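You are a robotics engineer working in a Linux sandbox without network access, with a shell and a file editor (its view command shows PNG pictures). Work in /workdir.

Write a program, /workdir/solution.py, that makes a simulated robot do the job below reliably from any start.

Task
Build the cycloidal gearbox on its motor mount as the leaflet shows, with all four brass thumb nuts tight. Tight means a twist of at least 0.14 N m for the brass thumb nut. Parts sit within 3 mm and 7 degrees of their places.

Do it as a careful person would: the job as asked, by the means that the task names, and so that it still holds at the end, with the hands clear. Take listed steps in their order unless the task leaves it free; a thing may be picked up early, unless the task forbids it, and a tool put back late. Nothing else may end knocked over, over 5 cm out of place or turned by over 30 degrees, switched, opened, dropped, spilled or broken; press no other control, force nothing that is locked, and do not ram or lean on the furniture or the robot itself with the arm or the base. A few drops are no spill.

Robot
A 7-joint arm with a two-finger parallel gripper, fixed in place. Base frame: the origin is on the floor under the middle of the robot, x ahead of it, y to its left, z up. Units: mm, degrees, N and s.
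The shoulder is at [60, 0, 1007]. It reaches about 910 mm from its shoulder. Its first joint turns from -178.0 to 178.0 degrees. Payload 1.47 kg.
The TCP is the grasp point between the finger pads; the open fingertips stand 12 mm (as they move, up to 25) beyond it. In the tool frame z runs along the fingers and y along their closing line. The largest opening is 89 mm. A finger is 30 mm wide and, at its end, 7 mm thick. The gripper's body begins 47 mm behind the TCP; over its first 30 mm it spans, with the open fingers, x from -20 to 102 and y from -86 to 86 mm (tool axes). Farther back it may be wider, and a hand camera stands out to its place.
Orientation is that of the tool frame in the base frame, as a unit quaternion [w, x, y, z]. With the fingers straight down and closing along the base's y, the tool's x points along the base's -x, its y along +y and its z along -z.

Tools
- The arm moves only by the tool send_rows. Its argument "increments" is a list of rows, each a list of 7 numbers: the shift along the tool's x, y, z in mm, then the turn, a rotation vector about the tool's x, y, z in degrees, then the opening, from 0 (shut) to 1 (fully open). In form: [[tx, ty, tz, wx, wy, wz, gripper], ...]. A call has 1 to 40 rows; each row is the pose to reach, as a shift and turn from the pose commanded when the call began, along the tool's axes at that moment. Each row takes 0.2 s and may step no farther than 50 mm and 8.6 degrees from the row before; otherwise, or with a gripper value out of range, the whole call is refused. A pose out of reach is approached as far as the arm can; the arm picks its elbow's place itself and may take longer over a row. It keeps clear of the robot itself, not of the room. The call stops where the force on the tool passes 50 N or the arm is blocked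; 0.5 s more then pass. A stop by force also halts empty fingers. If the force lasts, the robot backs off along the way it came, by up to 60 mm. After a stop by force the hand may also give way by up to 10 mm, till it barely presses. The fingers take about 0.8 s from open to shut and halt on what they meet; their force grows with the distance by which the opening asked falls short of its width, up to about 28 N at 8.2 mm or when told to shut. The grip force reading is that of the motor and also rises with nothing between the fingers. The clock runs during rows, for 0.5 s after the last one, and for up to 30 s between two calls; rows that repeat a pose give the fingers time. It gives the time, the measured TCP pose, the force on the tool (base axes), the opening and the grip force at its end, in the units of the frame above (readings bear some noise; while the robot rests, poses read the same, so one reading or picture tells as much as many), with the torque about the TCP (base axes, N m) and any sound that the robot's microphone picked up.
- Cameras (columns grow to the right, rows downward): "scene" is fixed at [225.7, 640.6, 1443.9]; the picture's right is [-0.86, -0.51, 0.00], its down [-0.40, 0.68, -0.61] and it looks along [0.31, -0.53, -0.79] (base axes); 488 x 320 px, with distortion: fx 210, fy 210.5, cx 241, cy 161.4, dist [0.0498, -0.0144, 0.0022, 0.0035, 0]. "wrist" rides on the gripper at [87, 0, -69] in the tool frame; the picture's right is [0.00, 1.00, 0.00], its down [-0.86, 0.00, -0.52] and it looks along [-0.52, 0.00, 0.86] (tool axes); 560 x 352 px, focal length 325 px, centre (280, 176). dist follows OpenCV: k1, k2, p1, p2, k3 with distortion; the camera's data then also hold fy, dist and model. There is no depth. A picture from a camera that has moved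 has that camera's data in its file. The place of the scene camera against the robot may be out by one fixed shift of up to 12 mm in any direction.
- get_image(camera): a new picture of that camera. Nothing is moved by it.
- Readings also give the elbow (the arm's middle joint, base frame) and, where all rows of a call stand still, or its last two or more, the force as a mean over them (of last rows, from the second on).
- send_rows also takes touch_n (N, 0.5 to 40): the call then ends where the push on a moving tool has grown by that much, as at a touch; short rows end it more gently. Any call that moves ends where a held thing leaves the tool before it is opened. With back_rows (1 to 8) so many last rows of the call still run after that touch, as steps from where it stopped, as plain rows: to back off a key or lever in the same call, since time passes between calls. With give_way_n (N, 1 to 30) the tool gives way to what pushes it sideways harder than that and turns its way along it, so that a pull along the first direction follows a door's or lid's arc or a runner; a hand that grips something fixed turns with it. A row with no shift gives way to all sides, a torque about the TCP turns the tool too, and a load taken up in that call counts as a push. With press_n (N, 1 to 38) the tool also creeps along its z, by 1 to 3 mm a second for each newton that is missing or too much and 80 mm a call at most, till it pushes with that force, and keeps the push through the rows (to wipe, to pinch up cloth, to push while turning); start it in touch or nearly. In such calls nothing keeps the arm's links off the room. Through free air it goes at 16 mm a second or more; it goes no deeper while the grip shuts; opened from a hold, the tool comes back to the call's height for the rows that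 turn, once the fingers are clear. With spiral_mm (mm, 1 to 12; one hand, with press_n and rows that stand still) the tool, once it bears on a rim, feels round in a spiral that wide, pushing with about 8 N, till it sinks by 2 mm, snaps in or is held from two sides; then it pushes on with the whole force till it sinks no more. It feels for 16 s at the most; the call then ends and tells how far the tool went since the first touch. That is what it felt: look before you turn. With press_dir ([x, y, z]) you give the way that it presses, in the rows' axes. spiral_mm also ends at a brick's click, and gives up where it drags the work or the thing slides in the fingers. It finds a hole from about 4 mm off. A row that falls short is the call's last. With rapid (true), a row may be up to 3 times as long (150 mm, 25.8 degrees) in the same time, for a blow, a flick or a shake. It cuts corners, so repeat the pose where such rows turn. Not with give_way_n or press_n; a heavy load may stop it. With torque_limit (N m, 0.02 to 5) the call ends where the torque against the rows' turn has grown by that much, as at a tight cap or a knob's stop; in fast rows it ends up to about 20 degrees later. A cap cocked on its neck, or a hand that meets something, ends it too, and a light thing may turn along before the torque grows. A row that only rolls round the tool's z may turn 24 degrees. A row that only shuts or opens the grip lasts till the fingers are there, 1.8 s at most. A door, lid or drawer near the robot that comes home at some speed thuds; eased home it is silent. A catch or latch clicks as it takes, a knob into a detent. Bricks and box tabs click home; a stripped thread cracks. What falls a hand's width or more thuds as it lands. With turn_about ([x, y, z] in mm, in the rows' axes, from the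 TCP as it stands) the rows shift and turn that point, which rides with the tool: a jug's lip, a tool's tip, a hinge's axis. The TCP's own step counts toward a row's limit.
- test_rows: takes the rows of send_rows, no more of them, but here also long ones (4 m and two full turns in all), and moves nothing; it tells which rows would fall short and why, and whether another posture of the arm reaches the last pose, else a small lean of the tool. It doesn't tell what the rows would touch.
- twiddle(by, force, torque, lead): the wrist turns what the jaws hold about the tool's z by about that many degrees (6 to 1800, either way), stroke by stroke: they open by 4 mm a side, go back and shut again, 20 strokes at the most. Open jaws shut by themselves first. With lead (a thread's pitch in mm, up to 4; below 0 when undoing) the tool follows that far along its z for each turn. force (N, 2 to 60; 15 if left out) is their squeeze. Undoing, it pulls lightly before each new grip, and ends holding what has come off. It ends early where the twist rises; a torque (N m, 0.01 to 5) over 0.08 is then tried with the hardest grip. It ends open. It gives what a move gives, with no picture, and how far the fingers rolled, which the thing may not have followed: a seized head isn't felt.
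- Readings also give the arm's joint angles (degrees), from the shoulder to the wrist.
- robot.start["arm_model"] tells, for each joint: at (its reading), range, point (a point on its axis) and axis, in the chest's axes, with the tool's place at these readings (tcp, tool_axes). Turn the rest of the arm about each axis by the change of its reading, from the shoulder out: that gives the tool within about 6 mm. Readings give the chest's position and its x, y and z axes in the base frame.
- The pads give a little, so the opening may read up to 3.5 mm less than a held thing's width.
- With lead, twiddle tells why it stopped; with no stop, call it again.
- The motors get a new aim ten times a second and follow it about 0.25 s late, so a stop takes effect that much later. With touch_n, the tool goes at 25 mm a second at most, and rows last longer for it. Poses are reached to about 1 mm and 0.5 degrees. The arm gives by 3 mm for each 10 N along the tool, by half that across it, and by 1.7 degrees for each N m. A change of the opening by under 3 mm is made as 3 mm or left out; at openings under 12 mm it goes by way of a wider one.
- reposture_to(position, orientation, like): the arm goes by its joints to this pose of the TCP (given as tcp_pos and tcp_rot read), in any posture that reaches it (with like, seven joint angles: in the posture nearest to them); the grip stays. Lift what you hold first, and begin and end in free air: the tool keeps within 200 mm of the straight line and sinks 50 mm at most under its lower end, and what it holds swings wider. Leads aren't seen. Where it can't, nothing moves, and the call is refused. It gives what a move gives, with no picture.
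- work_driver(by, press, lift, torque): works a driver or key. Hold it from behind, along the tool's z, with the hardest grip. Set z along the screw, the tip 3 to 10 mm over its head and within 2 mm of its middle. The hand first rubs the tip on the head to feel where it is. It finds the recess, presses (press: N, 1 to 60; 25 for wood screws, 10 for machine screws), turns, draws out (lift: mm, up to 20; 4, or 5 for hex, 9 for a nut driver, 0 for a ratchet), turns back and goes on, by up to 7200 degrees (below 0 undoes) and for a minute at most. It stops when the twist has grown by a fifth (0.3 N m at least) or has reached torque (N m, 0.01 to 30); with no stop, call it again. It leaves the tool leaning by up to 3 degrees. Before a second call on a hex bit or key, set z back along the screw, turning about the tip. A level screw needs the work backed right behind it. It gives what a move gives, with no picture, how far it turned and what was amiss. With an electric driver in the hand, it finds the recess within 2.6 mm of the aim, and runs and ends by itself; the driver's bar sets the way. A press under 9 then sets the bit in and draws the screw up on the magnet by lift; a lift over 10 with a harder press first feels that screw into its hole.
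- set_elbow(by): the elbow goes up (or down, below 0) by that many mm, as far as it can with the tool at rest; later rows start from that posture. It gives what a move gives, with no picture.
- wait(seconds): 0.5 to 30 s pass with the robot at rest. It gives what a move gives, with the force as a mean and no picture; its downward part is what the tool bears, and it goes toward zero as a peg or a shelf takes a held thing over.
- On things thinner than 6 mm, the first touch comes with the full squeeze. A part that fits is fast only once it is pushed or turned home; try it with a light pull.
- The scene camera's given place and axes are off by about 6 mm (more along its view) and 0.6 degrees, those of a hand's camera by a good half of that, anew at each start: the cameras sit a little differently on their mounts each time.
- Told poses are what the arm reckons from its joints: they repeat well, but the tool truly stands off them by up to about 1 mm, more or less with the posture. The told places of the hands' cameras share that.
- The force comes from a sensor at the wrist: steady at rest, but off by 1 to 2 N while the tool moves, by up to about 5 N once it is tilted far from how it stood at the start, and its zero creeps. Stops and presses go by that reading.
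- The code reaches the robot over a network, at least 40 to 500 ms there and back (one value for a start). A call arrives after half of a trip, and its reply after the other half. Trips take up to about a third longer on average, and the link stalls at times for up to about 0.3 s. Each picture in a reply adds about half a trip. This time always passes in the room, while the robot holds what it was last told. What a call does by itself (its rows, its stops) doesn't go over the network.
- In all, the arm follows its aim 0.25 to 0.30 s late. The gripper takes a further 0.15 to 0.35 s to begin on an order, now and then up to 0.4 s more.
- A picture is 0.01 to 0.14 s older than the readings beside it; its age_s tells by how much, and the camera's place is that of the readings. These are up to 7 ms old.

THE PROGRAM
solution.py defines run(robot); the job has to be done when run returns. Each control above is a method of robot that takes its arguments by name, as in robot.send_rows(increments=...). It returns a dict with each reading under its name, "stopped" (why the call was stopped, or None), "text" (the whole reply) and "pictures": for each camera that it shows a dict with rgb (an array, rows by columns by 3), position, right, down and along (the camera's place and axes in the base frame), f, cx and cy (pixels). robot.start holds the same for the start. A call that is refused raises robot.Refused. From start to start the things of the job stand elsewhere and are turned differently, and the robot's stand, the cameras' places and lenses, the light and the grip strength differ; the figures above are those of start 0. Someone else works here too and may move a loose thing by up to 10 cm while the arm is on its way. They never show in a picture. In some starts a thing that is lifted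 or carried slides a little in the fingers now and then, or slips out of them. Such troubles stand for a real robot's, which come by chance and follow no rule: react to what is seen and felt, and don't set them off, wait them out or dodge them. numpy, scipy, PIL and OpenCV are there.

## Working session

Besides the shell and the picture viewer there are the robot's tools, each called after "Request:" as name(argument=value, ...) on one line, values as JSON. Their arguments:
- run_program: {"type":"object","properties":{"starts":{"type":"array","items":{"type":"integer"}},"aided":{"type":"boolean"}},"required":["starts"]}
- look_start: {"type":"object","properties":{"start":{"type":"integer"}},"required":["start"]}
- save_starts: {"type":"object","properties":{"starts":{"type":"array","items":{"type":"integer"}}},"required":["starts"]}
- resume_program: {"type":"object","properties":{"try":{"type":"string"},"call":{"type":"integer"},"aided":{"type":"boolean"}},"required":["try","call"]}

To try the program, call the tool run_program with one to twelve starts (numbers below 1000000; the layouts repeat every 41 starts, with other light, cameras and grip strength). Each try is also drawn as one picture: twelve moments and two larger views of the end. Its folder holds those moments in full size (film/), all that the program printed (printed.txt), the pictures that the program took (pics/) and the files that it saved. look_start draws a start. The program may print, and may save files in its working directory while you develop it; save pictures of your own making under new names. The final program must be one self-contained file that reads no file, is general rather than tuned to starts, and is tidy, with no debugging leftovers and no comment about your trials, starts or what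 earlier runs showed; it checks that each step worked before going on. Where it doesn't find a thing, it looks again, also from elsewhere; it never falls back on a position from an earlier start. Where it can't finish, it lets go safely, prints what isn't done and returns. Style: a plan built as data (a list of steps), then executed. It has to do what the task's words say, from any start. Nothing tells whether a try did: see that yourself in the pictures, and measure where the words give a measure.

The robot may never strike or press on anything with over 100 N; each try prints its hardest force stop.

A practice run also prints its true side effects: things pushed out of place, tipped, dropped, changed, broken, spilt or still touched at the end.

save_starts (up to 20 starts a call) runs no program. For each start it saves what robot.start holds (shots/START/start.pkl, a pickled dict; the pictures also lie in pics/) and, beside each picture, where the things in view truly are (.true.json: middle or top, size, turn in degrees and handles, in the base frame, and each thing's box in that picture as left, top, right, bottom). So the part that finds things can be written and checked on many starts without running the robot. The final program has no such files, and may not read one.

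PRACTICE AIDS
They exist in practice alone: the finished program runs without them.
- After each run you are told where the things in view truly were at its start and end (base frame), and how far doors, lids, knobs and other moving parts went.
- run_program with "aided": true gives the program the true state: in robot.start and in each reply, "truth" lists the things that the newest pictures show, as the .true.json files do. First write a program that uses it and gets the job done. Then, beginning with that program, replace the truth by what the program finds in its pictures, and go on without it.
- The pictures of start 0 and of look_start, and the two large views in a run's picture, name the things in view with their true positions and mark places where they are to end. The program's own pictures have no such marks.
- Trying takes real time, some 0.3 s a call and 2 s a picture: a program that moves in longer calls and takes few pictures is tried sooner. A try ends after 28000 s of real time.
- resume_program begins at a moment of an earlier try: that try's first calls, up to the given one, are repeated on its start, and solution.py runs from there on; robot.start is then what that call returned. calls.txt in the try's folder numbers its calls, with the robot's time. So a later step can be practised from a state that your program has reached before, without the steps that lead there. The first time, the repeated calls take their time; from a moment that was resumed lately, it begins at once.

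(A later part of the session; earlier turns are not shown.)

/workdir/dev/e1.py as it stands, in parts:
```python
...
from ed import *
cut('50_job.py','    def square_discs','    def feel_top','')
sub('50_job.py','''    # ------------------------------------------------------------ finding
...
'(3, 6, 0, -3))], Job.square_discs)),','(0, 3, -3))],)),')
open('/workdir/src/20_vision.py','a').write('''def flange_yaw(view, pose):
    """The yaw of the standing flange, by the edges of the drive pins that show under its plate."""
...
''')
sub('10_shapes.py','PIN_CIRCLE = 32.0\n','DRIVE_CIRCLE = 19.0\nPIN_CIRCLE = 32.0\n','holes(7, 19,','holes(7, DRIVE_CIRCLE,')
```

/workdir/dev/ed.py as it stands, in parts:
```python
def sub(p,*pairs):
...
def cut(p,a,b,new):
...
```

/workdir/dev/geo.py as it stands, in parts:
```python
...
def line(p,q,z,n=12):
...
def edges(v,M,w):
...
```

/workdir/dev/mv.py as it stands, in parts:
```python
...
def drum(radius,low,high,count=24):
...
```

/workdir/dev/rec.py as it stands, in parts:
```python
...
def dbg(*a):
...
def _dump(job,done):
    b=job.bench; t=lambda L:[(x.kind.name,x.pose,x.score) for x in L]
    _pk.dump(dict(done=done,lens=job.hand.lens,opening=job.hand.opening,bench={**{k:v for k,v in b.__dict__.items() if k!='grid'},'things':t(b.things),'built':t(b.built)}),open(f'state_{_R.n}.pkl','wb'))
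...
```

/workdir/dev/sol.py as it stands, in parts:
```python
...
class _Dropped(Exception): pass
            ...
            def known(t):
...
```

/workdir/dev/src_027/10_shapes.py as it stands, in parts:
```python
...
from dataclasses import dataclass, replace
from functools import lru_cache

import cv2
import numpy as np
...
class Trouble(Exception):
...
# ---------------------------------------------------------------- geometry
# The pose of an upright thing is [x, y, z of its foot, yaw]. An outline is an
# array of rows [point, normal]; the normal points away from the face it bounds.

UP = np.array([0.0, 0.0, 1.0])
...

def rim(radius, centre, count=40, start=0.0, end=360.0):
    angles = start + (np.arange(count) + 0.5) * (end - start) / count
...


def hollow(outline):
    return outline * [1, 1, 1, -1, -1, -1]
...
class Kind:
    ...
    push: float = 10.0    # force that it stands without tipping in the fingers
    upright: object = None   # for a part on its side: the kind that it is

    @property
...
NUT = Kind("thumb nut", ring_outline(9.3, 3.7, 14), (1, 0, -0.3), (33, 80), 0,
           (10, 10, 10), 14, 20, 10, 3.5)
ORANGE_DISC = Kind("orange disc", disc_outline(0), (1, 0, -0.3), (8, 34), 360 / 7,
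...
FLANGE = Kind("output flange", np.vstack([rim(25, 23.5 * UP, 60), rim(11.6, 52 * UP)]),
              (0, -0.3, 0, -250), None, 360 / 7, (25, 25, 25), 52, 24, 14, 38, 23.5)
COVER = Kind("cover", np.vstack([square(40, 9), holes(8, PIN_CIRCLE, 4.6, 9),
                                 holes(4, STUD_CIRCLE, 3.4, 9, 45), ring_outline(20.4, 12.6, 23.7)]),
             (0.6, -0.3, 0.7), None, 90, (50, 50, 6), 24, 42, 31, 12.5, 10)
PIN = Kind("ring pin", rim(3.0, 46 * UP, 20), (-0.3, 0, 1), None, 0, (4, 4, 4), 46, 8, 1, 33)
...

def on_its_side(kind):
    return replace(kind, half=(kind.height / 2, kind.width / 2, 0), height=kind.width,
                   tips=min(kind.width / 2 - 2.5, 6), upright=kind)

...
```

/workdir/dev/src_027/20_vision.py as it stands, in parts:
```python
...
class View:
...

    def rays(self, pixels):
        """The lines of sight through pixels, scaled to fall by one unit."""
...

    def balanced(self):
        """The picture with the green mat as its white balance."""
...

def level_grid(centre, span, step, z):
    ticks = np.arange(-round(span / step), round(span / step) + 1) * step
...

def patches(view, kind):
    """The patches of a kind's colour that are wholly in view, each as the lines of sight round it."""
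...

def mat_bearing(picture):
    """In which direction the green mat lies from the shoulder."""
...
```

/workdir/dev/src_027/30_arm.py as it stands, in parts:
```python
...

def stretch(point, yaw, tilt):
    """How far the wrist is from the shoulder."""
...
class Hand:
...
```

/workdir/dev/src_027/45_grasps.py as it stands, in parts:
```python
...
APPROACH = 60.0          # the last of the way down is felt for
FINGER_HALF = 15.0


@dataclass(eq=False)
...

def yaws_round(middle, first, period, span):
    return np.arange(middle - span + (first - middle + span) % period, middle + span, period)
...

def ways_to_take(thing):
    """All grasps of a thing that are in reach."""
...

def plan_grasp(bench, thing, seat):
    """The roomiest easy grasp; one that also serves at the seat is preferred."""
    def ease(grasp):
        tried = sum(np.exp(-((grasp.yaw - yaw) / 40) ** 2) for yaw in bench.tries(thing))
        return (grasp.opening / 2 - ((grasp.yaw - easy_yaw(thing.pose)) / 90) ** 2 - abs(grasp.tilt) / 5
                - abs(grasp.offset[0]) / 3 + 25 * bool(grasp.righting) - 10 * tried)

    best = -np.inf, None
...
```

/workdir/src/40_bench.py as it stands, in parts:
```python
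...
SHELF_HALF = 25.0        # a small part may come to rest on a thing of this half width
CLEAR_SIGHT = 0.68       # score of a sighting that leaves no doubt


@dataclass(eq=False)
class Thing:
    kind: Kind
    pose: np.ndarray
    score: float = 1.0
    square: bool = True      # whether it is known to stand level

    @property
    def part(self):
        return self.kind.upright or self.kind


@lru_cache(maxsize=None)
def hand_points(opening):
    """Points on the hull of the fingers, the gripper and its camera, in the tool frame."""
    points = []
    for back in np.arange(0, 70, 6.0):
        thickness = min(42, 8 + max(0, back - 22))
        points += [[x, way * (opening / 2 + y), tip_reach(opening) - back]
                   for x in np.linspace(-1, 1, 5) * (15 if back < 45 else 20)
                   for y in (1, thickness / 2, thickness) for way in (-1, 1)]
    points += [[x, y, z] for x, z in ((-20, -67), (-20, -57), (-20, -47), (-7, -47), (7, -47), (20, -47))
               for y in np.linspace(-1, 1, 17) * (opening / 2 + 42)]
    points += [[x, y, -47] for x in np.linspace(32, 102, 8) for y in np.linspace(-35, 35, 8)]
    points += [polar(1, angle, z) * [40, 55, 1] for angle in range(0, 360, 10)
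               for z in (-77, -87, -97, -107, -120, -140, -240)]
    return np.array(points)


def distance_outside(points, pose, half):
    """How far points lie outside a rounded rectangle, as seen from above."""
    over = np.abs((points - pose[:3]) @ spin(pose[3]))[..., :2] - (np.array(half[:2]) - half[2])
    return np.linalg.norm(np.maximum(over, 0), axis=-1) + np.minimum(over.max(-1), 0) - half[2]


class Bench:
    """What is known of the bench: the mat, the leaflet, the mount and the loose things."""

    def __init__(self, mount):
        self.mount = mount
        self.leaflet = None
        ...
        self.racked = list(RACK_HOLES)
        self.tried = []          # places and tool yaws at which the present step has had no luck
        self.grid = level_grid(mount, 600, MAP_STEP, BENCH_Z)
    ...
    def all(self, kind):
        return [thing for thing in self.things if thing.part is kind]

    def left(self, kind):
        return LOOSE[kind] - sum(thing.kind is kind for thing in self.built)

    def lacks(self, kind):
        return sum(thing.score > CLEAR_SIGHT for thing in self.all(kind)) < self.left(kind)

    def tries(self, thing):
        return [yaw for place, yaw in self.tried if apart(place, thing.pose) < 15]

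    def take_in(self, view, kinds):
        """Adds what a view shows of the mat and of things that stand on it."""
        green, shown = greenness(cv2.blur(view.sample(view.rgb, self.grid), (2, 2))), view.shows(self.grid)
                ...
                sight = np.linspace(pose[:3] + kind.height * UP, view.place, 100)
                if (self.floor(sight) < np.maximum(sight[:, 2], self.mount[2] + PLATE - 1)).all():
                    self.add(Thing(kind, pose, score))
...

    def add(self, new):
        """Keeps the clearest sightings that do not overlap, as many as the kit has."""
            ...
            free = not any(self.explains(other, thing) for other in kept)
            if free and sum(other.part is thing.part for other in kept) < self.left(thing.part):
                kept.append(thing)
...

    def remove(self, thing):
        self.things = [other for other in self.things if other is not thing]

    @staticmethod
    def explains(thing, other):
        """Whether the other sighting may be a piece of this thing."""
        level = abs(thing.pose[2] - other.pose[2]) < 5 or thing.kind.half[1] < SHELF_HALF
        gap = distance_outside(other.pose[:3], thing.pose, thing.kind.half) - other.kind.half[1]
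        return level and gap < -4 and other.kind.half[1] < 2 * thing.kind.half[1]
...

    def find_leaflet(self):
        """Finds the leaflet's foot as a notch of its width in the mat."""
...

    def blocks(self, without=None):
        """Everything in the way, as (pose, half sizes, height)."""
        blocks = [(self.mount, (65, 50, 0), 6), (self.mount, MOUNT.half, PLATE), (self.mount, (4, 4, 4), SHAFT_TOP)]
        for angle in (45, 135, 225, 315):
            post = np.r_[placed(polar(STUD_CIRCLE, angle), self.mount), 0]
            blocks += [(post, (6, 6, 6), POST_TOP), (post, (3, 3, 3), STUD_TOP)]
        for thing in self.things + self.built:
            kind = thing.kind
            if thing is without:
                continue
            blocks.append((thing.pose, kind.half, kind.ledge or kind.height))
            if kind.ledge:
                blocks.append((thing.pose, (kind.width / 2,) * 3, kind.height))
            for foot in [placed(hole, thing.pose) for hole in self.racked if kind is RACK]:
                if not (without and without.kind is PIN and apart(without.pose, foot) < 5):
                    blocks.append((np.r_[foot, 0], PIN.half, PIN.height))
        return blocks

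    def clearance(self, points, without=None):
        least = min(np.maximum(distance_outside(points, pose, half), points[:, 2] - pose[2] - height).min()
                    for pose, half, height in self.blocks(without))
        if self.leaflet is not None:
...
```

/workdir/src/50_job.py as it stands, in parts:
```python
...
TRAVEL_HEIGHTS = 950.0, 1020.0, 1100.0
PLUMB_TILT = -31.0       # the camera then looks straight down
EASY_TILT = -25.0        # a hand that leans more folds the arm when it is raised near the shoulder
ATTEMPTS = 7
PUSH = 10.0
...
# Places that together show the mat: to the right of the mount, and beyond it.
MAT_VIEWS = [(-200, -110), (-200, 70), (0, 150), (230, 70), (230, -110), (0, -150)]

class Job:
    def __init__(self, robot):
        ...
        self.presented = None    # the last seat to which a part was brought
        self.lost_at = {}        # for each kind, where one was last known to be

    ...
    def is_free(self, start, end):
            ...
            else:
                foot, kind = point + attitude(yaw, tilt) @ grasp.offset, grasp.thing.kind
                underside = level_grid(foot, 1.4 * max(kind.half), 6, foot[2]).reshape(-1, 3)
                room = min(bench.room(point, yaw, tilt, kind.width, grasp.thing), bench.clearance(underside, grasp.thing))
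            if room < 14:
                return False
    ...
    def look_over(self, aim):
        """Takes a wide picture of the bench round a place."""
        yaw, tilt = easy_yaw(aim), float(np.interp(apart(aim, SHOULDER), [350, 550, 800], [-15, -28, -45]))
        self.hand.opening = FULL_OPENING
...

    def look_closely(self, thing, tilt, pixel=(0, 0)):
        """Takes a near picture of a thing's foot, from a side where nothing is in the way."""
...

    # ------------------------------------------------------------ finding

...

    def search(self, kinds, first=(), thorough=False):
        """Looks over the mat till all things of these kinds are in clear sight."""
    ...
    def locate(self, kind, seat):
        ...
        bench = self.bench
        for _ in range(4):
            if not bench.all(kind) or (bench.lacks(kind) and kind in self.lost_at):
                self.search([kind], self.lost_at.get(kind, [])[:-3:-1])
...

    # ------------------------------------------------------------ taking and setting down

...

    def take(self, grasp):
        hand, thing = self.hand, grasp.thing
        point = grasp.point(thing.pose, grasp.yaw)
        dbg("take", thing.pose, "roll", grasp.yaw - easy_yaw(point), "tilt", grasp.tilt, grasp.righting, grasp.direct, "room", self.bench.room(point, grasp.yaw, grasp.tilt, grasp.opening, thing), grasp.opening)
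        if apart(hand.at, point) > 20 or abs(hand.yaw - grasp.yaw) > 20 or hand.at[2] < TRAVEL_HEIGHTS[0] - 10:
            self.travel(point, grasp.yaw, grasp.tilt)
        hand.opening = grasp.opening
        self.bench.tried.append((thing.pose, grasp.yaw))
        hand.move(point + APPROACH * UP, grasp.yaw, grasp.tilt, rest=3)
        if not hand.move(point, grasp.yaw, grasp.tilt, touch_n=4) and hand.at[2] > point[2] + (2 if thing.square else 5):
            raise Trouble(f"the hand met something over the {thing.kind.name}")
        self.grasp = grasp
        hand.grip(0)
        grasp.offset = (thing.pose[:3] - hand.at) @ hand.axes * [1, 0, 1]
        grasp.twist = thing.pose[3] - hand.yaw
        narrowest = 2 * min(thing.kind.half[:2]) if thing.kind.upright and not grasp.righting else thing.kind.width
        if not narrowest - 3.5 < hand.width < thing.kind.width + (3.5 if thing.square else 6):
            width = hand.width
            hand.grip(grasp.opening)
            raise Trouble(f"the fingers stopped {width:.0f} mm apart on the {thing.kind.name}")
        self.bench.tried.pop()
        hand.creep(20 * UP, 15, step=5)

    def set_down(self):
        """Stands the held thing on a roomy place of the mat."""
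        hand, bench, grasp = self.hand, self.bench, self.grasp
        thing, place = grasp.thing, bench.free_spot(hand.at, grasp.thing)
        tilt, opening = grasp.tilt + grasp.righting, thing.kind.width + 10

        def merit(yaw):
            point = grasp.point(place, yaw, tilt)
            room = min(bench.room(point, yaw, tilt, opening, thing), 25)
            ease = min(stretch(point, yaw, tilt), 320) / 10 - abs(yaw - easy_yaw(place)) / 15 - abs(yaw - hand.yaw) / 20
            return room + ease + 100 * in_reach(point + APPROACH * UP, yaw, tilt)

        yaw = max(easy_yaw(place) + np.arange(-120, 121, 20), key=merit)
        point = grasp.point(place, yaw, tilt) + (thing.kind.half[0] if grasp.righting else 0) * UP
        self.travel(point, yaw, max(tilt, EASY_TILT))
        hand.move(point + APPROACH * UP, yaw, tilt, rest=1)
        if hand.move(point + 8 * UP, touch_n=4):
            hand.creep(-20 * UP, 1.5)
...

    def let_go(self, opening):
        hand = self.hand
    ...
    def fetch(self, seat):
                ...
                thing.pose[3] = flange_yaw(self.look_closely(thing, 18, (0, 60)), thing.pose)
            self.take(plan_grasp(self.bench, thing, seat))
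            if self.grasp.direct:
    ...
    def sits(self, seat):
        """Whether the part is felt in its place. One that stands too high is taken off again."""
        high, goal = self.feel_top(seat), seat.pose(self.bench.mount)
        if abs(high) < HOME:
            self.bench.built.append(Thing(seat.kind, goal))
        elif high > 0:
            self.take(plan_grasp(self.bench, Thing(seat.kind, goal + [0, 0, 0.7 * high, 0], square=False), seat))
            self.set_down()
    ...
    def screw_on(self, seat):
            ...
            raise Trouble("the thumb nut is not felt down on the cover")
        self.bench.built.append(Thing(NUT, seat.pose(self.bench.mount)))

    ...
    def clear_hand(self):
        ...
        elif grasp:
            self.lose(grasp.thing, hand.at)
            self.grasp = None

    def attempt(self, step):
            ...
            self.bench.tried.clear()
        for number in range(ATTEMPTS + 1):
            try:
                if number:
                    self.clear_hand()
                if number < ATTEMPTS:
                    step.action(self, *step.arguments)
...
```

```bash
cd /workdir && python3 - <<'E'
import sys,re; sys.path.insert(0,'dev')
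from ed import *
# ---------------- shapes
sub('10_shapes.py',"# The pose of an upright thing is [x, y, z of its foot, yaw]. An outline is an\n# array of rows [point, normal]; the normal points away from the face it bounds.",
"# The pose of a thing is [x, y, z of its foot, yaw]; a fallen thing leans toward its yaw.\n# An outline is an array of rows [point, normal]; the normal points away from the face it bounds.",
"def rim(radius,",'''def leaning(points, lean):
    c, s, _ = polar(1, lean)
    return points @ np.array([[c, 0, -s], [0, 1, 0], [s, 0, c]])


def rim(radius,''',
"def hollow(outline):",'''def drum(radius, low, high):
    return np.vstack([rim(radius, z * UP, 24)[:, :3] for z in (low, high)])


def hollow(outline):''',
"    upright: object = None   # for a part on its side: the kind that it is\n",
"""    body: tuple = ()      # its convex pieces, the widest first
    rests: tuple = (0, 90)   # leans at which it rests on a level; 180 too if its ends differ

    def __post_init__(self):
        self.body = self.body or (drum(self.width / 2, 0, self.height),)
        self.hull = np.vstack(self.body)
        self.size = np.hypot(self.half[0], self.height / 2)
""",
"(10, 10, 10), 14, 20, 10, 3.5)","(10, 10, 10), 14, 20, 10, 3.5, body=(drum(10, 4, 14), drum(7, 0, 4)), rests=(0, 90, 180))",
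"52, 24, 14, 38, 23.5)","52, 24, 14, 38, 23.5,\n              body=(drum(25, 17, 23.5), drum(12, 23.5, 52), drum(21, 0, 17)), rests=(0, 115, 180))",
"24, 42, 31, 12.5, 10)","24, 42, 31, 12.5, 10,\n             body=(np.vstack([square(47, 0), square(47, 10)])[:, :3], drum(21, 10, 24)), rests=(0, 180))")
cut('10_shapes.py',"\n\ndef on_its_side","DISCS = ","")
# ---------------- vision
cut('20_vision.py',"    def rays(self","    def balanced","")
cut('20_vision.py',"def patches(view","def mat_bearing",'''def standing(views, kind, near):
    """The score and the pose of a thing that stands about level near a place, at whatever height."""
    face, step = kind.face[0, 2] * UP, 0.6 if kind.half[1] < 30 else 1.0
    hits = [(*hit, view) for view in views for hit in match(view, kind, near, 14, step)[:1]]
    hits = sorted((hit for hit in hits if hit[0] > 0.5), key=lambda hit: -hit[0])[:3]
    if len(hits) < 2:
        return 0.0, None
    scores, poses, views = zip(*hits)
    across = [across_sight(view, pose[:3] + face)[:2] for pose, view in zip(poses, views)]
    point, missed, *_ = np.linalg.lstsq(np.vstack(across), np.ravel([a @ v.place for a, v in zip(across, views)]), rcond=None)
    if missed.sum() > 8 or not any(map(has_colour, views, [kind] * 3, poses)):
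        return 0.0, None
    return scores[1], refine(views, kind, np.r_[point - face, poses[0][3]], rise=3)[0]


''')
open('src/25_strays.py','w').write('''# ---------------------------------------------------------------- seeing fallen parts
# A part that has slipped out may lie anyhow and on anything. It is sought by its colour
# and silhouette in several pictures at once.

ODD_LEANS = {PIN: (75,), NUT: (35,), COVER: (10,), FLANGE: (15, 35, 55, 75, 95, 135)}


def ramp(values, none, full):
    return np.clip((np.float32(values) - none) / (full - none), 0, 1)


def likeness(view, kind):
    """How much each pixel looks like a piece of that kind. Of a steel pin only the gleam shows."""
    rgb = cv2.GaussianBlur(view.balanced(), (0, 0), 0.7)
    hue, saturation, value = np.moveaxis(cv2.cvtColor(rgb, cv2.COLOR_RGB2HSV), -1, 0)
    if kind.hues:
        off_hue = np.abs(wrap(hue - np.mean(kind.hues))) / np.ptp(kind.hues)
        return ramp(off_hue, 0.55, 0.35) * ramp(saturation, 0.2, 0.6) * ramp(value, 0.1, 0.25)
    grey = ramp(greenness(128 * rgb), 0.2, 0.12) * ramp(saturation, 0.35, 0.2)
    if kind is PIN:
        white = np.uint8(np.clip(80 * rgb.min(2), 0, 255))
        return grey * ramp(cv2.subtract(white, cv2.medianBlur(white, 25)), 8, 48)
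    if kind is FLANGE:
        return np.maximum(grey * ramp(value, 1.4, 0.9), ramp(value, 0.55, 0.4))
    return grey * ramp(value, 0.6, 0.9)


def shown_pieces(kind, lean):
    """The pieces of a part that have its likeness."""
    if kind is PIN:
        return [drum(2.4, 1, 45) - [2.8, 0, 0] if lean else drum(3.2, 45, 46)]
    return kind.body[:2]


def contrast(image, pieces, band):
    """For each place of a silhouette: how much brighter the image is in it than in a band round it."""
    size = 2 * (int(np.abs(np.vstack(pieces)).max()) + band) + 5
    fine = np.zeros((3 * size, 3 * size), np.float32)
    for piece in pieces:
        cv2.fillConvexPoly(fine, cv2.convexHull(np.int32(3 * piece + 1.5 * size)), 1)
    inside = cv2.resize(fine, (size, size), interpolation=cv2.INTER_AREA)
    outside = cv2.dilate(inside, cv2.getStructuringElement(cv2.MORPH_ELLIPSE, (2 * band + 1,) * 2)) - inside
    return cv2.filter2D(image, -1, inside / inside.sum() - outside / outside.sum())


def glimpses(sights, kind, near, span):
    """The points over the mat at which several pictures show a spot of the kind's size, the clearest first."""
    thin = min(kind.width, kind.height)
    radius = 0.8 * np.sqrt(thin * kind.half[0] / 2)
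    step = max(2, radius / 3)
    grid = level_grid(near, span, step, BENCH_Z).reshape(1, -1, 3) + np.arange(thin / 2, 140, step)[:, None, None] * UP
    spots = []
    for view, image in sights:
        pixels = radius * view.focal / np.linalg.norm(view.place - near)
        spots.append(view.sample(contrast(image, [drum(pixels, 0, 0)[:, :2]], int(pixels) + 2) * view.clear, grid))
    score = np.sort(spots, 0)[-3:-1].mean(0)
    peaks = (score == maximum_filter(score, 5)) & (score > 0.12)
    return grid[peaks][np.argsort(-score[peaks])]


def fit_silhouette(sights, kind, near, span, attitudes, floor):
    """The best (score, middle, yaw, lean) of a part near a point. One that rests on the floor there counts more."""
    step = max(0.6, kind.size / 24)
    ticks = np.linspace(-span, span, 2 * min(12, round(span / step)) + 1)
    shifts = np.stack(np.meshgrid(ticks, ticks, ticks), -1).reshape(-1, 3)
    heights, sides, fits = near[2] + shifts[:, 2] - floor(near + shifts), [], []
    for view, image in sights:
        frame = across_sight(view, near)
        patch = view.sample(image, near + level_grid((0, 0), 1.8 * span + 1.7 * kind.size, step, 0) @ frame)
        x, y, _ = np.round(shifts @ frame.T / step).astype(int).T + len(patch) // 2
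        sides.append((frame[:2].T / step, patch, y * len(patch) + x))
    for yaw, lean in attitudes:
        hull, *pieces = [leaning(piece - kind.height / 2 * UP, lean) @ spin(yaw).T
                         for piece in (kind.hull, *shown_pieces(kind, lean))]
        score = np.mean([contrast(patch, [piece @ frame for piece in pieces], max(4, int(3 / step))).take(index)
                         for frame, patch, index in sides], 0) - 0.05 * (lean not in kind.rests)
        propped = 0.15 if kind is PIN and not lean else 0.7
        score -= np.interp(heights + hull[:, 2].min(), [-26, -21, -5, -0.7, 0.7, 6], [1, propped, 0.15, 0, 0, 0.12])
        fits.append((score.max(), near + shifts[score.argmax()], yaw, lean))
    return max(fits, key=lambda found: found[0])


def lying(sights, kind, near, floor):
    """The score, pose and lean of a part of which there is a glimpse at a point."""
    attitudes = [(yaw, lean) for lean in kind.rests + ODD_LEANS.get(kind, (20, 40, 65))
                 for yaw in range(0, 360, 10 if lean % 180 or kind is COVER else 360)]
    _, middle, yaw, lean = fit_silhouette(sights, kind, near, kind.size, attitudes, floor)
    attitudes = [(yaw + turn, lean + more) for turn in range(-6, 7, 2)
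                 for more in ((0,) if lean in kind.rests else (-9, -4, 0, 4, 9))]
    score, middle, yaw, lean = fit_silhouette(sights, kind, middle, kind.size / 5, attitudes, floor)
    lean = lean if lean > 25 else 0
    return score, np.r_[placed(leaning(-kind.height / 2 * UP, lean), [*middle, yaw]), yaw], lean


''')
sub('20_vision.py',"def level_grid(",'''def across_sight(view, point):
    """Two axes across the line of sight to a point, and one along it."""
    return np.linalg.svd([point - view.place])[2][[1, 2, 0]]


def level_grid(''')
# ---------------- bench
cut('40_bench.py',"\n    @property\n    def part(self):","\n\n@lru_cache",'''    lean: float = 0.0

    def points(self, own):
        return placed(leaning(own, self.lean), self.pose)

    @property
    def middle(self):
        return self.points(self.kind.height / 2 * UP)

    def blocks(self):
        """The room that it takes, as (pose, half sizes, height)."""
        kind = self.kind
        if self.lean:
            hull = leaning(kind.hull, self.lean)
            length, width, height = np.ptp(hull, axis=0)
            foot = placed(hull.min(0) + [length / 2, width / 2, 0], self.pose)
            return [(np.r_[foot, self.pose[3]], (length / 2, width / 2, 0), height)]
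        if kind.ledge:
            return [(self.pose, kind.half, kind.ledge), (self.pose, (kind.width / 2,) * 3, kind.height)]
        return [(self.pose, kind.half, kind.height)]
''')
cut('40_bench.py',"    def left(self","    def take_in",'''    def left(self, kind):
        """How many things of a kind lie loose."""
        return LOOSE[kind] - sum(thing.kind is kind for thing in self.built) - len(self.racked) * (kind is PIN)

    def lacks(self, kind):
        return sum(thing.score > CLEAR_SIGHT for thing in self.all(kind)) < self.left(kind)

    def tries(self, thing):
        return [yaw for place, yaw in self.tried if apart(place, thing.middle) < 15]

''')
cut('40_bench.py',"                if (self.floor(sight) <","    def add(self",'''                if self.in_sight(sight):
                    self.add(Thing(kind, pose, score, square=kind not in self.fallen))

    def in_sight(self, line):
        """Whether a line passes the mount's plate by."""
        at_plate = np.abs(line[:, 2] - self.mount[2] - PLATE + 4) < 4
        return not (distance_outside(line[at_plate], self.mount, MOUNT.half) < 0).any()

    def strays(self, views, kind, near, span):
        """What may be parts of a kind round a place, however and on whatever they lie; the likeliest first."""
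        sights = [(view, likeness(view, kind)) for view in views]
        points, found = glimpses(sights, kind, near, span), []
        points = points[self.air(points) > max(2.5, min(kind.width, kind.height) / 4)]
        while len(points) and len(found) < (8 if kind is PIN else 4):
            point = points[0]
            clear = [(view, image) for view, image in sights
                     if view.shows(points[:1])[0] and self.in_sight(np.linspace(point, view.place, 100))]
            score, pose, lean = lying(clear if len(clear) > 1 else sights, kind, point, self.floor)
            found.append(Thing(kind, pose, score + STRAY_CREDIT, False, lean))
            for taken in (point, found[-1].middle):
                points = points[np.linalg.norm(points - taken, axis=1) > kind.size]
        return [thing for thing in sorted(found, key=lambda thing: -thing.score)
                if thing.score > 0.57 and self.air(thing.points(np.vstack(kind.body[:2]))).min() > -4.5]

''')
cut('40_bench.py',"    @staticmethod\n    def explains","    def find_leaflet",'''    def build_in(self, kind, pose):
        self.built.append(Thing(kind, pose))
        self.things = [thing for thing in self.things if thing.kind is not kind or self.may_rest(thing)]

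    @staticmethod
    def explains(thing, other):
        """Whether the other sighting may be a piece of this thing."""
        (pose, half, _), (other_pose, other_half, _) = thing.blocks()[0], other.blocks()[0]
        level = abs(pose[2] - other_pose[2]) < 5 or half[1] < SHELF_HALF or thing.kind is other.kind
        gap = distance_outside(other_pose[:3], pose, half) - min(other_half[:2])
        return level and gap < -4 and other_half[1] < 2 * half[1]

    def floor(self, points):
        """The height at which a part would come to rest if it fell from each of these points."""
        return np.max([np.where((distance_outside(points, pose, half) < 0) & (points[:, 2] > pose[2] + height - 3),
                                pose[2] + height, self.mount[2])
                       for pose, half, height in self.blocks() if min(half[:2]) >= SHELF_HALF], 0)

    def may_rest(self, thing):
        """Whether a sighting is on the mat or on top of something, and is not of a fitted part."""
        pose, half, _ = thing.blocks()[0]
        if any(other.kind is thing.kind and np.linalg.norm(other.middle - thing.middle) < 7 for other in self.built):
            return False
        outside = distance_outside(self.grid, pose, half)
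        round_it = (outside > 3) & (outside < 20)
        return self.air(pose[None, :3])[0] < 8 or (round_it.any() and self.mat[round_it].mean() > 0.35)

''')
cut('40_bench.py',"    def blocks(self, without=None):","    def clearance",'''    def blocks(self, without=None):
        """Everything in the way, as (pose, half sizes, height)."""
        blocks = [(self.mount, (65, 50, 0), 6), (self.mount, (22, 22, 0), PLATE), (self.mount, (4, 4, 4), SHAFT_TOP),
                  (self.mount + [0, 0, PLATE - 10, 0], MOUNT.half, 10)]
        for angle in (45, 135, 225, 315):
            post = np.r_[placed(polar(STUD_CIRCLE, angle), self.mount), 0]
            blocks += [(post, (6, 6, 6), POST_TOP), (post, (3, 3, 3), STUD_TOP)]
        for rack in self.all(RACK):
            blocks += [(np.r_[placed(hole, rack.pose), 0], PIN.half, PIN.height) for hole in self.racked]
        return blocks + [block for thing in self.things + self.built if thing is not without for block in thing.blocks()]

    def air(self, points):
        """How far each point is from anything known."""
        return np.min([np.maximum(distance_outside(points, pose, half), np.abs(points[:, 2] - pose[2] - height / 2) - height / 2)
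                       for pose, half, height in self.blocks()], 0)

''')
sub('40_bench.py',"    def clearance(self, points, without=None):\n","    def clearance(self, points, without=None):\n        \"\"\"The least air round points that come down from above.\"\"\"\n",
"thing.part","thing.kind","other.part","other.kind",
"        self.tried = []  ","        self.fallen = set()      # the kinds of which one has slipped out of the fingers\n        self.tried = []  ",
"CLEAR_SIGHT = 0.68       # score of a sighting that leaves no doubt\n","CLEAR_SIGHT = 0.68       # score of a sighting that leaves no doubt\nSTRAY_CREDIT = 0.17      # a silhouette scores so much less than an outline\n")
# ---------------- arm
sub('30_arm.py',"def stretch(",'''def easy_tilt(point):
    """A raised hand that leans more than this over a point folds the arm."""
    return float(np.interp(apart(point, SHOULDER), [350, 550, 800], [-15, -28, -45]))


def stretch(''')
# ---------------- grasps
cut('45_grasps.py',"@dataclass\nclass Grasp:","def yaws_round",'''@dataclass
class Grasp:
    thing: Thing
    yaw: float
    tilt: float
    offset: np.ndarray    # the thing's foot in the tool frame
    twist: float          # the thing's yaw less the tool's
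    width: float
    worth: float
    direct: bool = False     # whether the thing can go to its seat as it is held
    righting: float = 0.0    # change of tilt that stands a fallen thing up
    slack: float = 0.0       # so much wider the fingers are as they come down

    def point(self, pose, yaw):
        """Where the TCP stands when the thing is at a pose."""
        return pose[:3] - attitude(yaw, self.tilt) @ self.offset

    def carried(self, point, yaw, tilt):
        """The thing as it is when the tool is at a pose."""
        return replace(self.thing, pose=np.r_[point + attitude(yaw, tilt) @ self.offset, yaw + self.twist],
                       lean=self.thing.lean - polar(tilt - self.tilt, self.twist)[0])


def upright_grasp(thing, yaw, tilt, shift):
    """A leaning hand takes a low thing with the lower corners of its fingers; a shifted one, with their edges."""
    kind, axes = thing.kind, attitude(yaw, tilt)
    lean, tips = max(abs(axes[2, 0]), 1e-6), kind.tips + 2 * bool(shift)
    aside, ahead = np.sign(tilt) * max(0.0, FINGER_HALF - (tips - kind.ledge - 1) / lean), shift
    if kind in DISCS and thing.square and tilt:
        ahead = -max(placed(kind.outline, [0, 0, 0, thing.pose[3] - yaw]), key=lambda row: row[1])[0]
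    offset = [aside, 0, tip_reach(kind.width)] + polar(ahead, yaw, -tips) @ axes
    direct = thing.square and not shift and (-15 if kind is PIN else 0) <= tilt <= 0
    return Grasp(thing, yaw, tilt, offset, thing.pose[3] - yaw, kind.width, -abs(offset[0]) / 3, direct)


def upright_grasps(thing):
    plumb, tilted = [(0, 0), (0, -9), (0, 9)], [(tilt, 0) for tilt in (8, 16, *range(-10, -50, -5))]
    if thing.kind in DISCS and thing.square:
        families = [(90, 180 / 7, plumb), (0, 180 / 7, tilted)]
    else:
        families = [(0, 10 if thing.square else 22.5, plumb + [(-5, 0)] + tilted)]
    for first, period, manners in families:
        for yaw in yaws_round(easy_yaw(thing.pose), thing.pose[3] + first, period, 162):
            yield from (upright_grasp(thing, yaw, *manner) for manner in manners)


def righting(thing, twist, tilt):
    """The change of tilt after which a fallen thing settles on its foot, or an upturned one on its side, and its worth."""
    rests = thing.kind.rests
    goals = (rests[-2], 360 - rests[-2]) if thing.lean > 150 else (0,) if 180 in rests else (0, 180)
    needed = [tilt + polar(thing.lean - goal, twist)[0] for goal in goals]
    short, final = min((abs(each - np.clip(each, *TILTS)), np.clip(each, *TILTS)) for each in needed)
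    return (final - tilt, 30 - short / 5) if short < (1 if thing.kind is PIN else 31) else (0.0, 0.0)


def fallen_grasps(thing, floor):
    """Grasps across the widest piece of a fallen thing: the pads have to reach past its axis."""
    piece = thing.kind.body[0]
    width = 2 * np.hypot(*piece[0, :2])
    axis = thing.points(np.arange(piece[0, 2] + 0.5, piece[-1, 2])[:, None] * UP)
    for yaw in yaws_round(easy_yaw(thing.pose), thing.pose[3], 30 if thing.lean == 180 else 180, 162):
        twist = 0 if thing.lean == 180 else thing.pose[3] - yaw
        for tilt in (28, 20, 10, 0, -15, -30, -45, -62):
            axes, (turn, worth) = attitude(yaw, tilt), righting(thing, twist, tilt)
            for station, aside in product(axis[3::10] if len(axis) > 12 else [axis.mean(0)], (-12, -6, 0, 6, 12)):
                edge = station + np.array([[-FINGER_HALF - aside], [FINGER_HALF - aside]]) * axes[:, 0]
                depth = min(6, (edge[:, 2].min() - floor - 1.3) / -axes[2, 2])
                tips = edge.mean(0) + depth * axes[:, 2]
                x, _, z = ((axis - tips) @ axes).T
                held = ((np.abs(x) < FINGER_HALF) & (z < 0) & (z > -30)).sum()
                offset = (thing.pose[:3] - tips) @ axes + tip_reach(width) * UP
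                grasp = Grasp(thing, yaw, tilt, offset, twist, width, worth + min(held, 12) / 2, righting=turn)
                corner = attitude(yaw, tilt + turn)[2] @ [FINGER_HALF * np.sign(tilt + turn), 0, tip_reach(width)]
                fall = grasp.carried(np.zeros(3), yaw, tilt + turn).points(thing.kind.hull)[:, 2].min() - corner
                grasp.worth -= max(fall, 0) * (5 if thing.kind is PIN else 1)
                if held >= 5 and z.min() > -55:
                    yield grasp


''')
cut('45_grasps.py',"def ways_to_take","def plan_grasp",'''def ways_to_take(bench, thing):
    """All grasps of a thing that are in reach."""
    for grasp in fallen_grasps(thing, bench.floor(thing.middle[None])[0]) if thing.lean else upright_grasps(thing):
        point = grasp.point(thing.pose, grasp.yaw)
        if grasp.width < 70 and all(in_reach(point + z * UP, grasp.yaw, grasp.tilt) for z in (0, APPROACH)):
            yield from (replace(grasp, slack=slack) for slack in (14, 7))


''')
sub('45_grasps.py',"FINGER_HALF = 15.0\n","FINGER_HALF = 15.0\nTILTS = -70.0, 28.0      # so far the hand can lean either way just over the mat\n",
"""        return (grasp.opening / 2 - ((grasp.yaw - easy_yaw(thing.pose)) / 90) ** 2 - abs(grasp.tilt) / 5
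                - abs(grasp.offset[0]) / 3 + 25 * bool(grasp.righting) - 10 * tried)
""","""        rolled = (grasp.yaw - easy_yaw(thing.pose)) / 90
        return grasp.worth + grasp.slack / 2 - rolled ** 2 - abs(grasp.tilt) / 5 - 10 * tried
""","ways_to_take(thing)","ways_to_take(bench, thing)","grasp.tilt, grasp.opening, thing)","grasp.tilt, grasp.width + grasp.slack, thing)")
sub('10_shapes.py',"from functools import lru_cache\n","from functools import lru_cache\nfrom itertools import product\n")
# ---------------- job
sub('50_job.py',"""PLUMB_TILT = -31.0       # the camera then looks straight down
EASY_TILT = -25.0        # a hand that leans more folds the arm when it is raised near the shoulder
""","",
"""                foot, kind = point + attitude(yaw, tilt) @ grasp.offset, grasp.thing.kind
                underside = level_grid(foot, 1.4 * max(kind.half), 6, foot[2]).reshape(-1, 3)
                room = min(bench.room(point, yaw, tilt, kind.width, grasp.thing), bench.clearance(underside, grasp.thing))
""","""                hull = grasp.carried(point, yaw, tilt).points(grasp.thing.kind.hull)
                room = min(bench.room(point, yaw, tilt, grasp.width, grasp.thing), bench.clearance(hull, grasp.thing),
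                           hull[:, 2].min() - bench.mount[2])
""","yaw, tilt = easy_yaw(aim), float(np.interp(apart(aim, SHOULDER), [350, 550, 800], [-15, -28, -45]))","yaw, tilt = easy_yaw(aim), easy_tilt(aim)",
"        self.lost_at = {} ","        self.retries = 0         # how often the present step has gone amiss\n        self.lost_at = {} ")
cut('50_job.py',"    def look_closely(self","    # ------------------------------------------------------------ finding",'''    def outlooks(self, aim, thing, tilts, distances, pixel=(0, 0)):
        """Poses from which a place can be seen, as (merit, point, yaw, tilt)."""
        for distance, yaw, tilt in product(distances, easy_yaw(aim) + np.arange(-150, 151, 15), tilts):
            point = viewpoint(aim, distance, yaw, tilt, pixel)
            sight = np.linspace(aim, point + attitude(yaw, tilt) @ CAMERA_AT, 30)[1:]
            merit = min(self.bench.clearance(sight, thing), 25) + 2 * min(self.bench.room(point, yaw, tilt, FULL_OPENING), 25)
            merit += 100 * in_reach(point, yaw, tilt) - abs(yaw - easy_yaw(point)) / 20 - distance / 12
            yield merit, point, yaw, tilt

    def look_from(self, point, yaw, tilt):
        self.hand.opening = FULL_OPENING
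        self.travel(point, yaw, tilt)
        self.hand.move(drawn_in(point, yaw, tilt), rest=4, touch_n=10)
        return self.hand.look()

    def look_round(self, aim):
        """Takes four near pictures of a place, from sides as unlike as can be."""
        def merit(outlook):
            along = [attitude(yaw, tilt) @ CAMERA_AXES[:, 2] for *_, yaw, tilt in (outlook, *chosen)]
            return outlook[0] + 150 * min((np.linalg.norm(along[0] - other) for other in along[1:]), default=0) ** 0.5

        outlooks, chosen = list(self.outlooks(aim, None, (0, easy_tilt(aim) / 2, easy_tilt(aim)), (280, 340))), []
        reached = [outlook for outlook in outlooks if in_reach(*outlook[1:]) and self.bench.room(*outlook[1:], FULL_OPENING) > 15]
        for _ in range(4):
            chosen.append(max(reached or outlooks, key=merit))
        chosen.sort(key=lambda outlook: outlook[2], reverse=self.hand.yaw > easy_yaw(aim))
        return [self.look_from(*outlook[1:]) for outlook in chosen]

''')
cut('50_job.py',"    def search(self, kinds","    # ------------------------------------------------------------ taking and setting down",'''    def mat_places(self):
        mount = self.bench.mount
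        facing = easy_yaw(mount) + 90
        return placed(MAT_VIEWS, [*mount[:3], facing + wrap(mount[3] - facing, 90)])

    def survey(self):
        for aim in self.mat_places():
            self.bench.take_in(self.look_over(aim), LOOSE)
        self.bench.find_leaflet()

    def search(self, kind, places):
        """Looks over some places, then closely, till all things of a kind are in clear sight."""
        bench = self.bench
        for aim in places:
            if bench.lacks(kind) and kind is not PIN:
                bench.take_in(self.look_over(aim), [kind])
        for aim in places:
            if bench.lacks(kind) and kind is not RACK:
                views = self.look_round(aim)
                doubtful = [thing for thing in bench.all(kind) if thing.score <= CLEAR_SIGHT]
                bench.remove(*doubtful)
                for thing in bench.strays(views, kind, aim, 150) + doubtful:
                    bench.add(thing)
        dbg("search", [(t.kind.name[:6], t.lean, *map(int, t.middle), round(float(t.score), 2)) for t in bench.all(kind)])

    def lose(self, thing, where):
        self.bench.remove(thing)
        self.lost_at[thing.kind] = [np.r_[where[:2], self.bench.mount[2]], *self.lost_at.get(thing.kind, [])[-1:]]

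    def measure(self, thing, seat):
        """Looks at a standing thing from above; gives the picture if it is still there."""
        bench, kind = self.bench, thing.kind
        if kind is RACK:
            view = self.look_down(thing.pose, easy_yaw(thing.pose) + 30 * (len(bench.tried) % 3), -10)
        else:
            grasp = plan_grasp(bench, thing, seat)
            view = self.look_down(grasp.point(thing.pose, grasp.yaw), grasp.yaw, min(grasp.tilt, 0))
        for score, pose in match(view, kind, thing.pose[:3], 14, 0.6 if kind.half[1] < 30 else 1.0)[:1]:
            dbg("look", score)
            if score > 0.75 or (score > 0.6 and has_colour(view, kind, pose)):
                thing.pose = refine([view], kind, pose)[0]
                thing.square = kind is RACK or len(bench.tries(thing)) < 2
                dbg("A", "Up", thing.pose)
                return view
        return None

    def examine(self, thing):
        """Looks all round a thing that may not stand level; tells whether it is still there."""
        bench, kind = self.bench, thing.kind
        views = self.look_round(thing.middle)
        bench.remove(thing)
        score, pose = standing(views, kind, thing.middle - kind.height / 2 * UP)
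        over = pose[2] - bench.floor(pose[None, :3] + 5 * UP)[0] if score else 0
        dbg("standing", score, pose, over)
        if score > 0.6 and over > -kind.height / 2:
            thing.pose, thing.lean = pose, 0
            thing.square = score > 0.7 and abs(pose[2] - bench.mount[2]) < 1.5 and len(bench.tries(thing)) < 2
            if kind is NUT and over < -2:
                thing.pose[2], thing.lean = pose[2] - over + kind.height, 180
        else:
            strays = [stray for stray in bench.strays(views, kind, thing.middle, 25 + kind.size) if bench.may_rest(stray)]
            if not strays:
                return False
            thing.pose, thing.lean = strays[0].pose, strays[0].lean
            dbg("lying", strays[0].score, thing.middle, thing.pose[3], thing.lean)
        bench.things.append(thing)
        return True

    def locate(self, kind, seat):
        """A loose thing of that kind that has just been measured, and the picture of it."""
        bench = self.bench
        for _ in range(4):
            self.search(kind, self.lost_at.get(kind, []))
            if not any(thing.score > CLEAR_SIGHT for thing in bench.all(kind)) and (kind in self.lost_at or not bench.all(kind)):
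                self.search(kind, self.mat_places())
            if not bench.all(kind):
                break
            thing = max(bench.all(kind), key=lambda thing: thing.score + (apart(thing.middle, bench.mount) < 70))
            view = self.measure(thing, seat) if thing.square else self.examine(thing)
            if view:
                thing.score = 1.0 - 0.12 * len(bench.tries(thing))
                return thing, view
            bench.tried.append((thing.middle, self.hand.yaw))
            self.lose(thing, thing.middle)
        raise Trouble(f"no loose {kind.name} is found")

    def next_pin(self, seat):
        """A pin that has fallen, if it can be had, or else one from the rack."""
        bench = self.bench
        rack, view = self.locate(RACK, seat)
        bench.racked = [hole for hole in RACK_HOLES
                        if any(score > 0.5 for score, _ in match(view, PIN, placed(hole, rack.pose), 3, 0.5))]
        if self.retries:
            self.search(PIN, self.lost_at.get(PIN, []))
        if not bench.racked or (bench.all(PIN) and not bench.lacks(PIN) and self.retries < 3):
            return self.locate(PIN, seat)[0]
        hole = bench.racked.pop(len(bench.tried) % len(bench.racked))
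        return Thing(PIN, np.r_[placed(hole, rack.pose), rack.pose[3]])

''')
cut('50_job.py',"    def take(self, grasp):","    def let_go",'''    def take(self, grasp):
        hand, thing, name = self.hand, grasp.thing, grasp.thing.kind.name
        point, opening = grasp.point(thing.pose, grasp.yaw), grasp.width + grasp.slack
        dbg("take", thing.pose, "roll", grasp.yaw - easy_yaw(point), "tilt", grasp.tilt, grasp.righting, grasp.direct, "room", self.bench.room(point, grasp.yaw, grasp.tilt, opening, thing), opening, grasp.offset)
        if apart(hand.at, point) > 20 or abs(hand.yaw - grasp.yaw) > 20 or hand.at[2] < TRAVEL_HEIGHTS[0] - 10:
            self.travel(point, grasp.yaw, max(grasp.tilt, easy_tilt(point)))
        hand.opening = opening
        self.bench.tried.append((thing.middle, grasp.yaw))
        hand.move(point + APPROACH * UP, grasp.yaw, grasp.tilt, rest=3)
        if not hand.move(point, grasp.yaw, grasp.tilt, touch_n=4) and hand.at[2] > point[2] + (2 if thing.square else 5):
            raise Trouble(f"the hand met something over the {name}")
        self.grasp = grasp
        hand.grip(0)
        grasp.offset = (thing.pose[:3] - hand.at) @ hand.axes * [1, 0, 1]
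        grasp.twist += grasp.yaw - hand.yaw
        width = hand.width
        fits = grasp.width - (3.5 if thing.square else 4.5) < width < grasp.width + (3.5 if thing.square else 6)
        if not fits or not hand.creep(20 * UP, 15, step=5):
            hand.grip(opening)
            raise Trouble(f"the {name} does not come up" if fits else f"the fingers stopped {width:.0f} mm apart on the {name}")
        self.bench.tried.pop()

    def set_down(self):
        """Stands the held thing on a roomy place of the mat."""
        hand, bench, grasp = self.hand, self.bench, self.grasp
        thing, place = grasp.thing, bench.free_spot(hand.at, grasp.thing)
        tilt, opening = grasp.tilt + grasp.righting, grasp.width + 10

        def landing(yaw):
            carried = grasp.carried(np.zeros(3), yaw, tilt)
            return place - np.r_[carried.middle[:2], carried.points(thing.kind.hull)[:, 2].min()]

        def merit(yaw):
            point = landing(yaw)
            room = min(bench.room(point, yaw, tilt, opening, thing), 25)
            ease = min(stretch(point, yaw, tilt), 320) / 10 - abs(yaw - easy_yaw(place)) / 15 - abs(yaw - hand.yaw) / 20
            return room + ease + 100 * in_reach(point + APPROACH * UP, yaw, tilt)

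        yaw = max(easy_yaw(place) + np.arange(-120, 121, 20), key=merit)
        point = landing(yaw)
        self.travel(point + APPROACH * UP * bool(grasp.righting), yaw, max(tilt, easy_tilt(point)))
        hand.move(point + (APPROACH if tilt else 20) * UP, yaw, tilt, rest=1)
        if hand.move(point + 8 * UP, touch_n=4):
            hand.creep(-20 * UP, 1.5)
        dbg("set down", self.held_pose(), hand.at - point, "roll", yaw - easy_yaw(place), tilt, hand.joints)
        thing.pose, thing.lean = np.r_[place, hand.yaw + grasp.twist], 0
        bench.remove(thing)
        bench.things.append(thing)
        self.let_go(opening)
        hand.move([*hand.at[:2], TRAVEL_HEIGHTS[0] - 10], tilt=max(tilt, easy_tilt(point)))

''')
cut('50_job.py',"        for _ in range(4):\n            thing = seat.kind is PIN","            self.take(plan_grasp",'''        for _ in range(6):
            thing = self.next_pin(seat) if seat.kind is PIN else self.locate(seat.kind, seat)[0]
            if thing.kind is FLANGE and plan_grasp(self.bench, thing, seat).direct:
                _, *pose = max(self.outlooks(thing.pose[:3], thing, (18,), (240, 290, 340), (0, 60)), key=lambda outlook: outlook[0])
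                thing.pose[3] = flange_yaw(self.look_from(*pose), thing.pose)
''')
sub('50_job.py',"MAT_VIEWS = [(-200, -110), (-200, 70), (0, 150), (230, 70), (230, -110), (0, -150)]","MAT_VIEWS = [(-200, -110, 0), (-200, 70, 0), (0, 150, 0), (230, 70, 0), (230, -110, 0), (0, -150, 0)]",
"self.bench.built.append(Thing(seat.kind, goal))\n        elif high > 0:\n","self.bench.build_in(seat.kind, goal)\n        elif high > 0:\n",
"        high, goal = self.feel_top(seat), seat.pose(self.bench.mount)\n","        high, goal = self.feel_top(seat), seat.pose(self.bench.mount)\n        self.presented = None\n",
"self.bench.built.append(Thing(NUT, seat.pose(self.bench.mount)))","self.bench.build_in(NUT, seat.pose(self.bench.mount))",
"            self.lose(grasp.thing, hand.at)\n","            self.lose(grasp.thing, hand.at)\n            self.bench.fallen.add(grasp.thing.kind)\n",
"""        for number in range(ATTEMPTS + 1):
            try:
                if number:
                    self.clear_hand()
                if number < ATTEMPTS:""","""        for self.retries in range(ATTEMPTS + 1):
            try:
                if self.retries:
                    self.clear_hand()
                if self.retries < ATTEMPTS:""")
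sub('40_bench.py',"""    def remove(self, thing):
        self.things = [other for other in self.things if other is not thing]""","""    def remove(self, *things):
        self.things = [thing for thing in self.things if thing not in things]""")
E
sed -i "s/for x in L\]$/for x in L if not x.lean]/" dev/rec.py; grep -n "t=lambda" dev/rec.py; ./build.sh; grep -n "\.part\b\|upright\b\|FALLEN\|EASY_TILT" src/*.py
```

```text
32:    b=job.bench; t=lambda L:[(x.kind.name,x.pose,x.score) for x in L if not x.lean]
```

```bash
cd /workdir && ls src dev runs | head -120 && wc -l src/*.py && cat build.sh
```

```text
dev:
benches.py
cal26.npy
cases.py
cases_028.pkl
det.py
drops.py
e1.py
e2.py
e3.py
ed.py
endtruth.py
explib.py
fl.pkl
geo.py
held.py
ins.py
last.py
lg.sh
m1.py
m2.py
m3.py
m4.py
m5.py
m6.py
m7.py
mv.py
plan_all.py
prep.py
rec.py
seg.sh
show.py
slips.py
sol.py
src_020
src_021
src_027
strays.py
strays_024.pkl
survey.pkl
t_data.py
t_drop.py
t_exp.py
t_ins.py
t_probe.py
t_reach.py
t_short.py
t_slip.py
t_slip2.py
t_survey.py
track.py
txt.py
util.py
yaws.py

runs:
002_start0
004_start26
005_start26
006_start26
007_start26
008_start0
008_start10
008_start12
008_start13
008_start16
008_start2
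008_start22
008_start30
008_start33
008_start39
008_start5
008_start7
009_start26
010_start26
011_start26
012_start26
013_start26
014_start26
015_start26
016_start26
017_start5
018_start12
018_start26
018_start5
019_start26
020_start10
020_start12
020_start2
020_start22
020_start26
020_start7
021_start1
021_start11
021_start14
021_start15
021_start17
021_start18
021_start19
021_start3
021_start4
021_start6
021_start8
021_start9
022_start14
023_start14
024_start1
024_start18
024_start22
024_start3
024_start6
024_start7
025_start1
025_start12
025_start18
025_start22
025_start3
025_start6
025_start7
025_start9
  186 src/10_shapes.py
  261 src/20_vision.py
   94 src/25_strays.py
  150 src/30_arm.py
  223 src/40_bench.py
  160 src/45_grasps.py
  528 src/50_job.py
 1602 total
#!/bin/bash
# build.sh [test file]: dev build of solution.py
cd /workdir; cat src/*.py $1 dev/rec.py > solution.py; cp solution.py dev/sol.py; python3 -c "import sys; sys.path.insert(0,'dev'); import sol"
```

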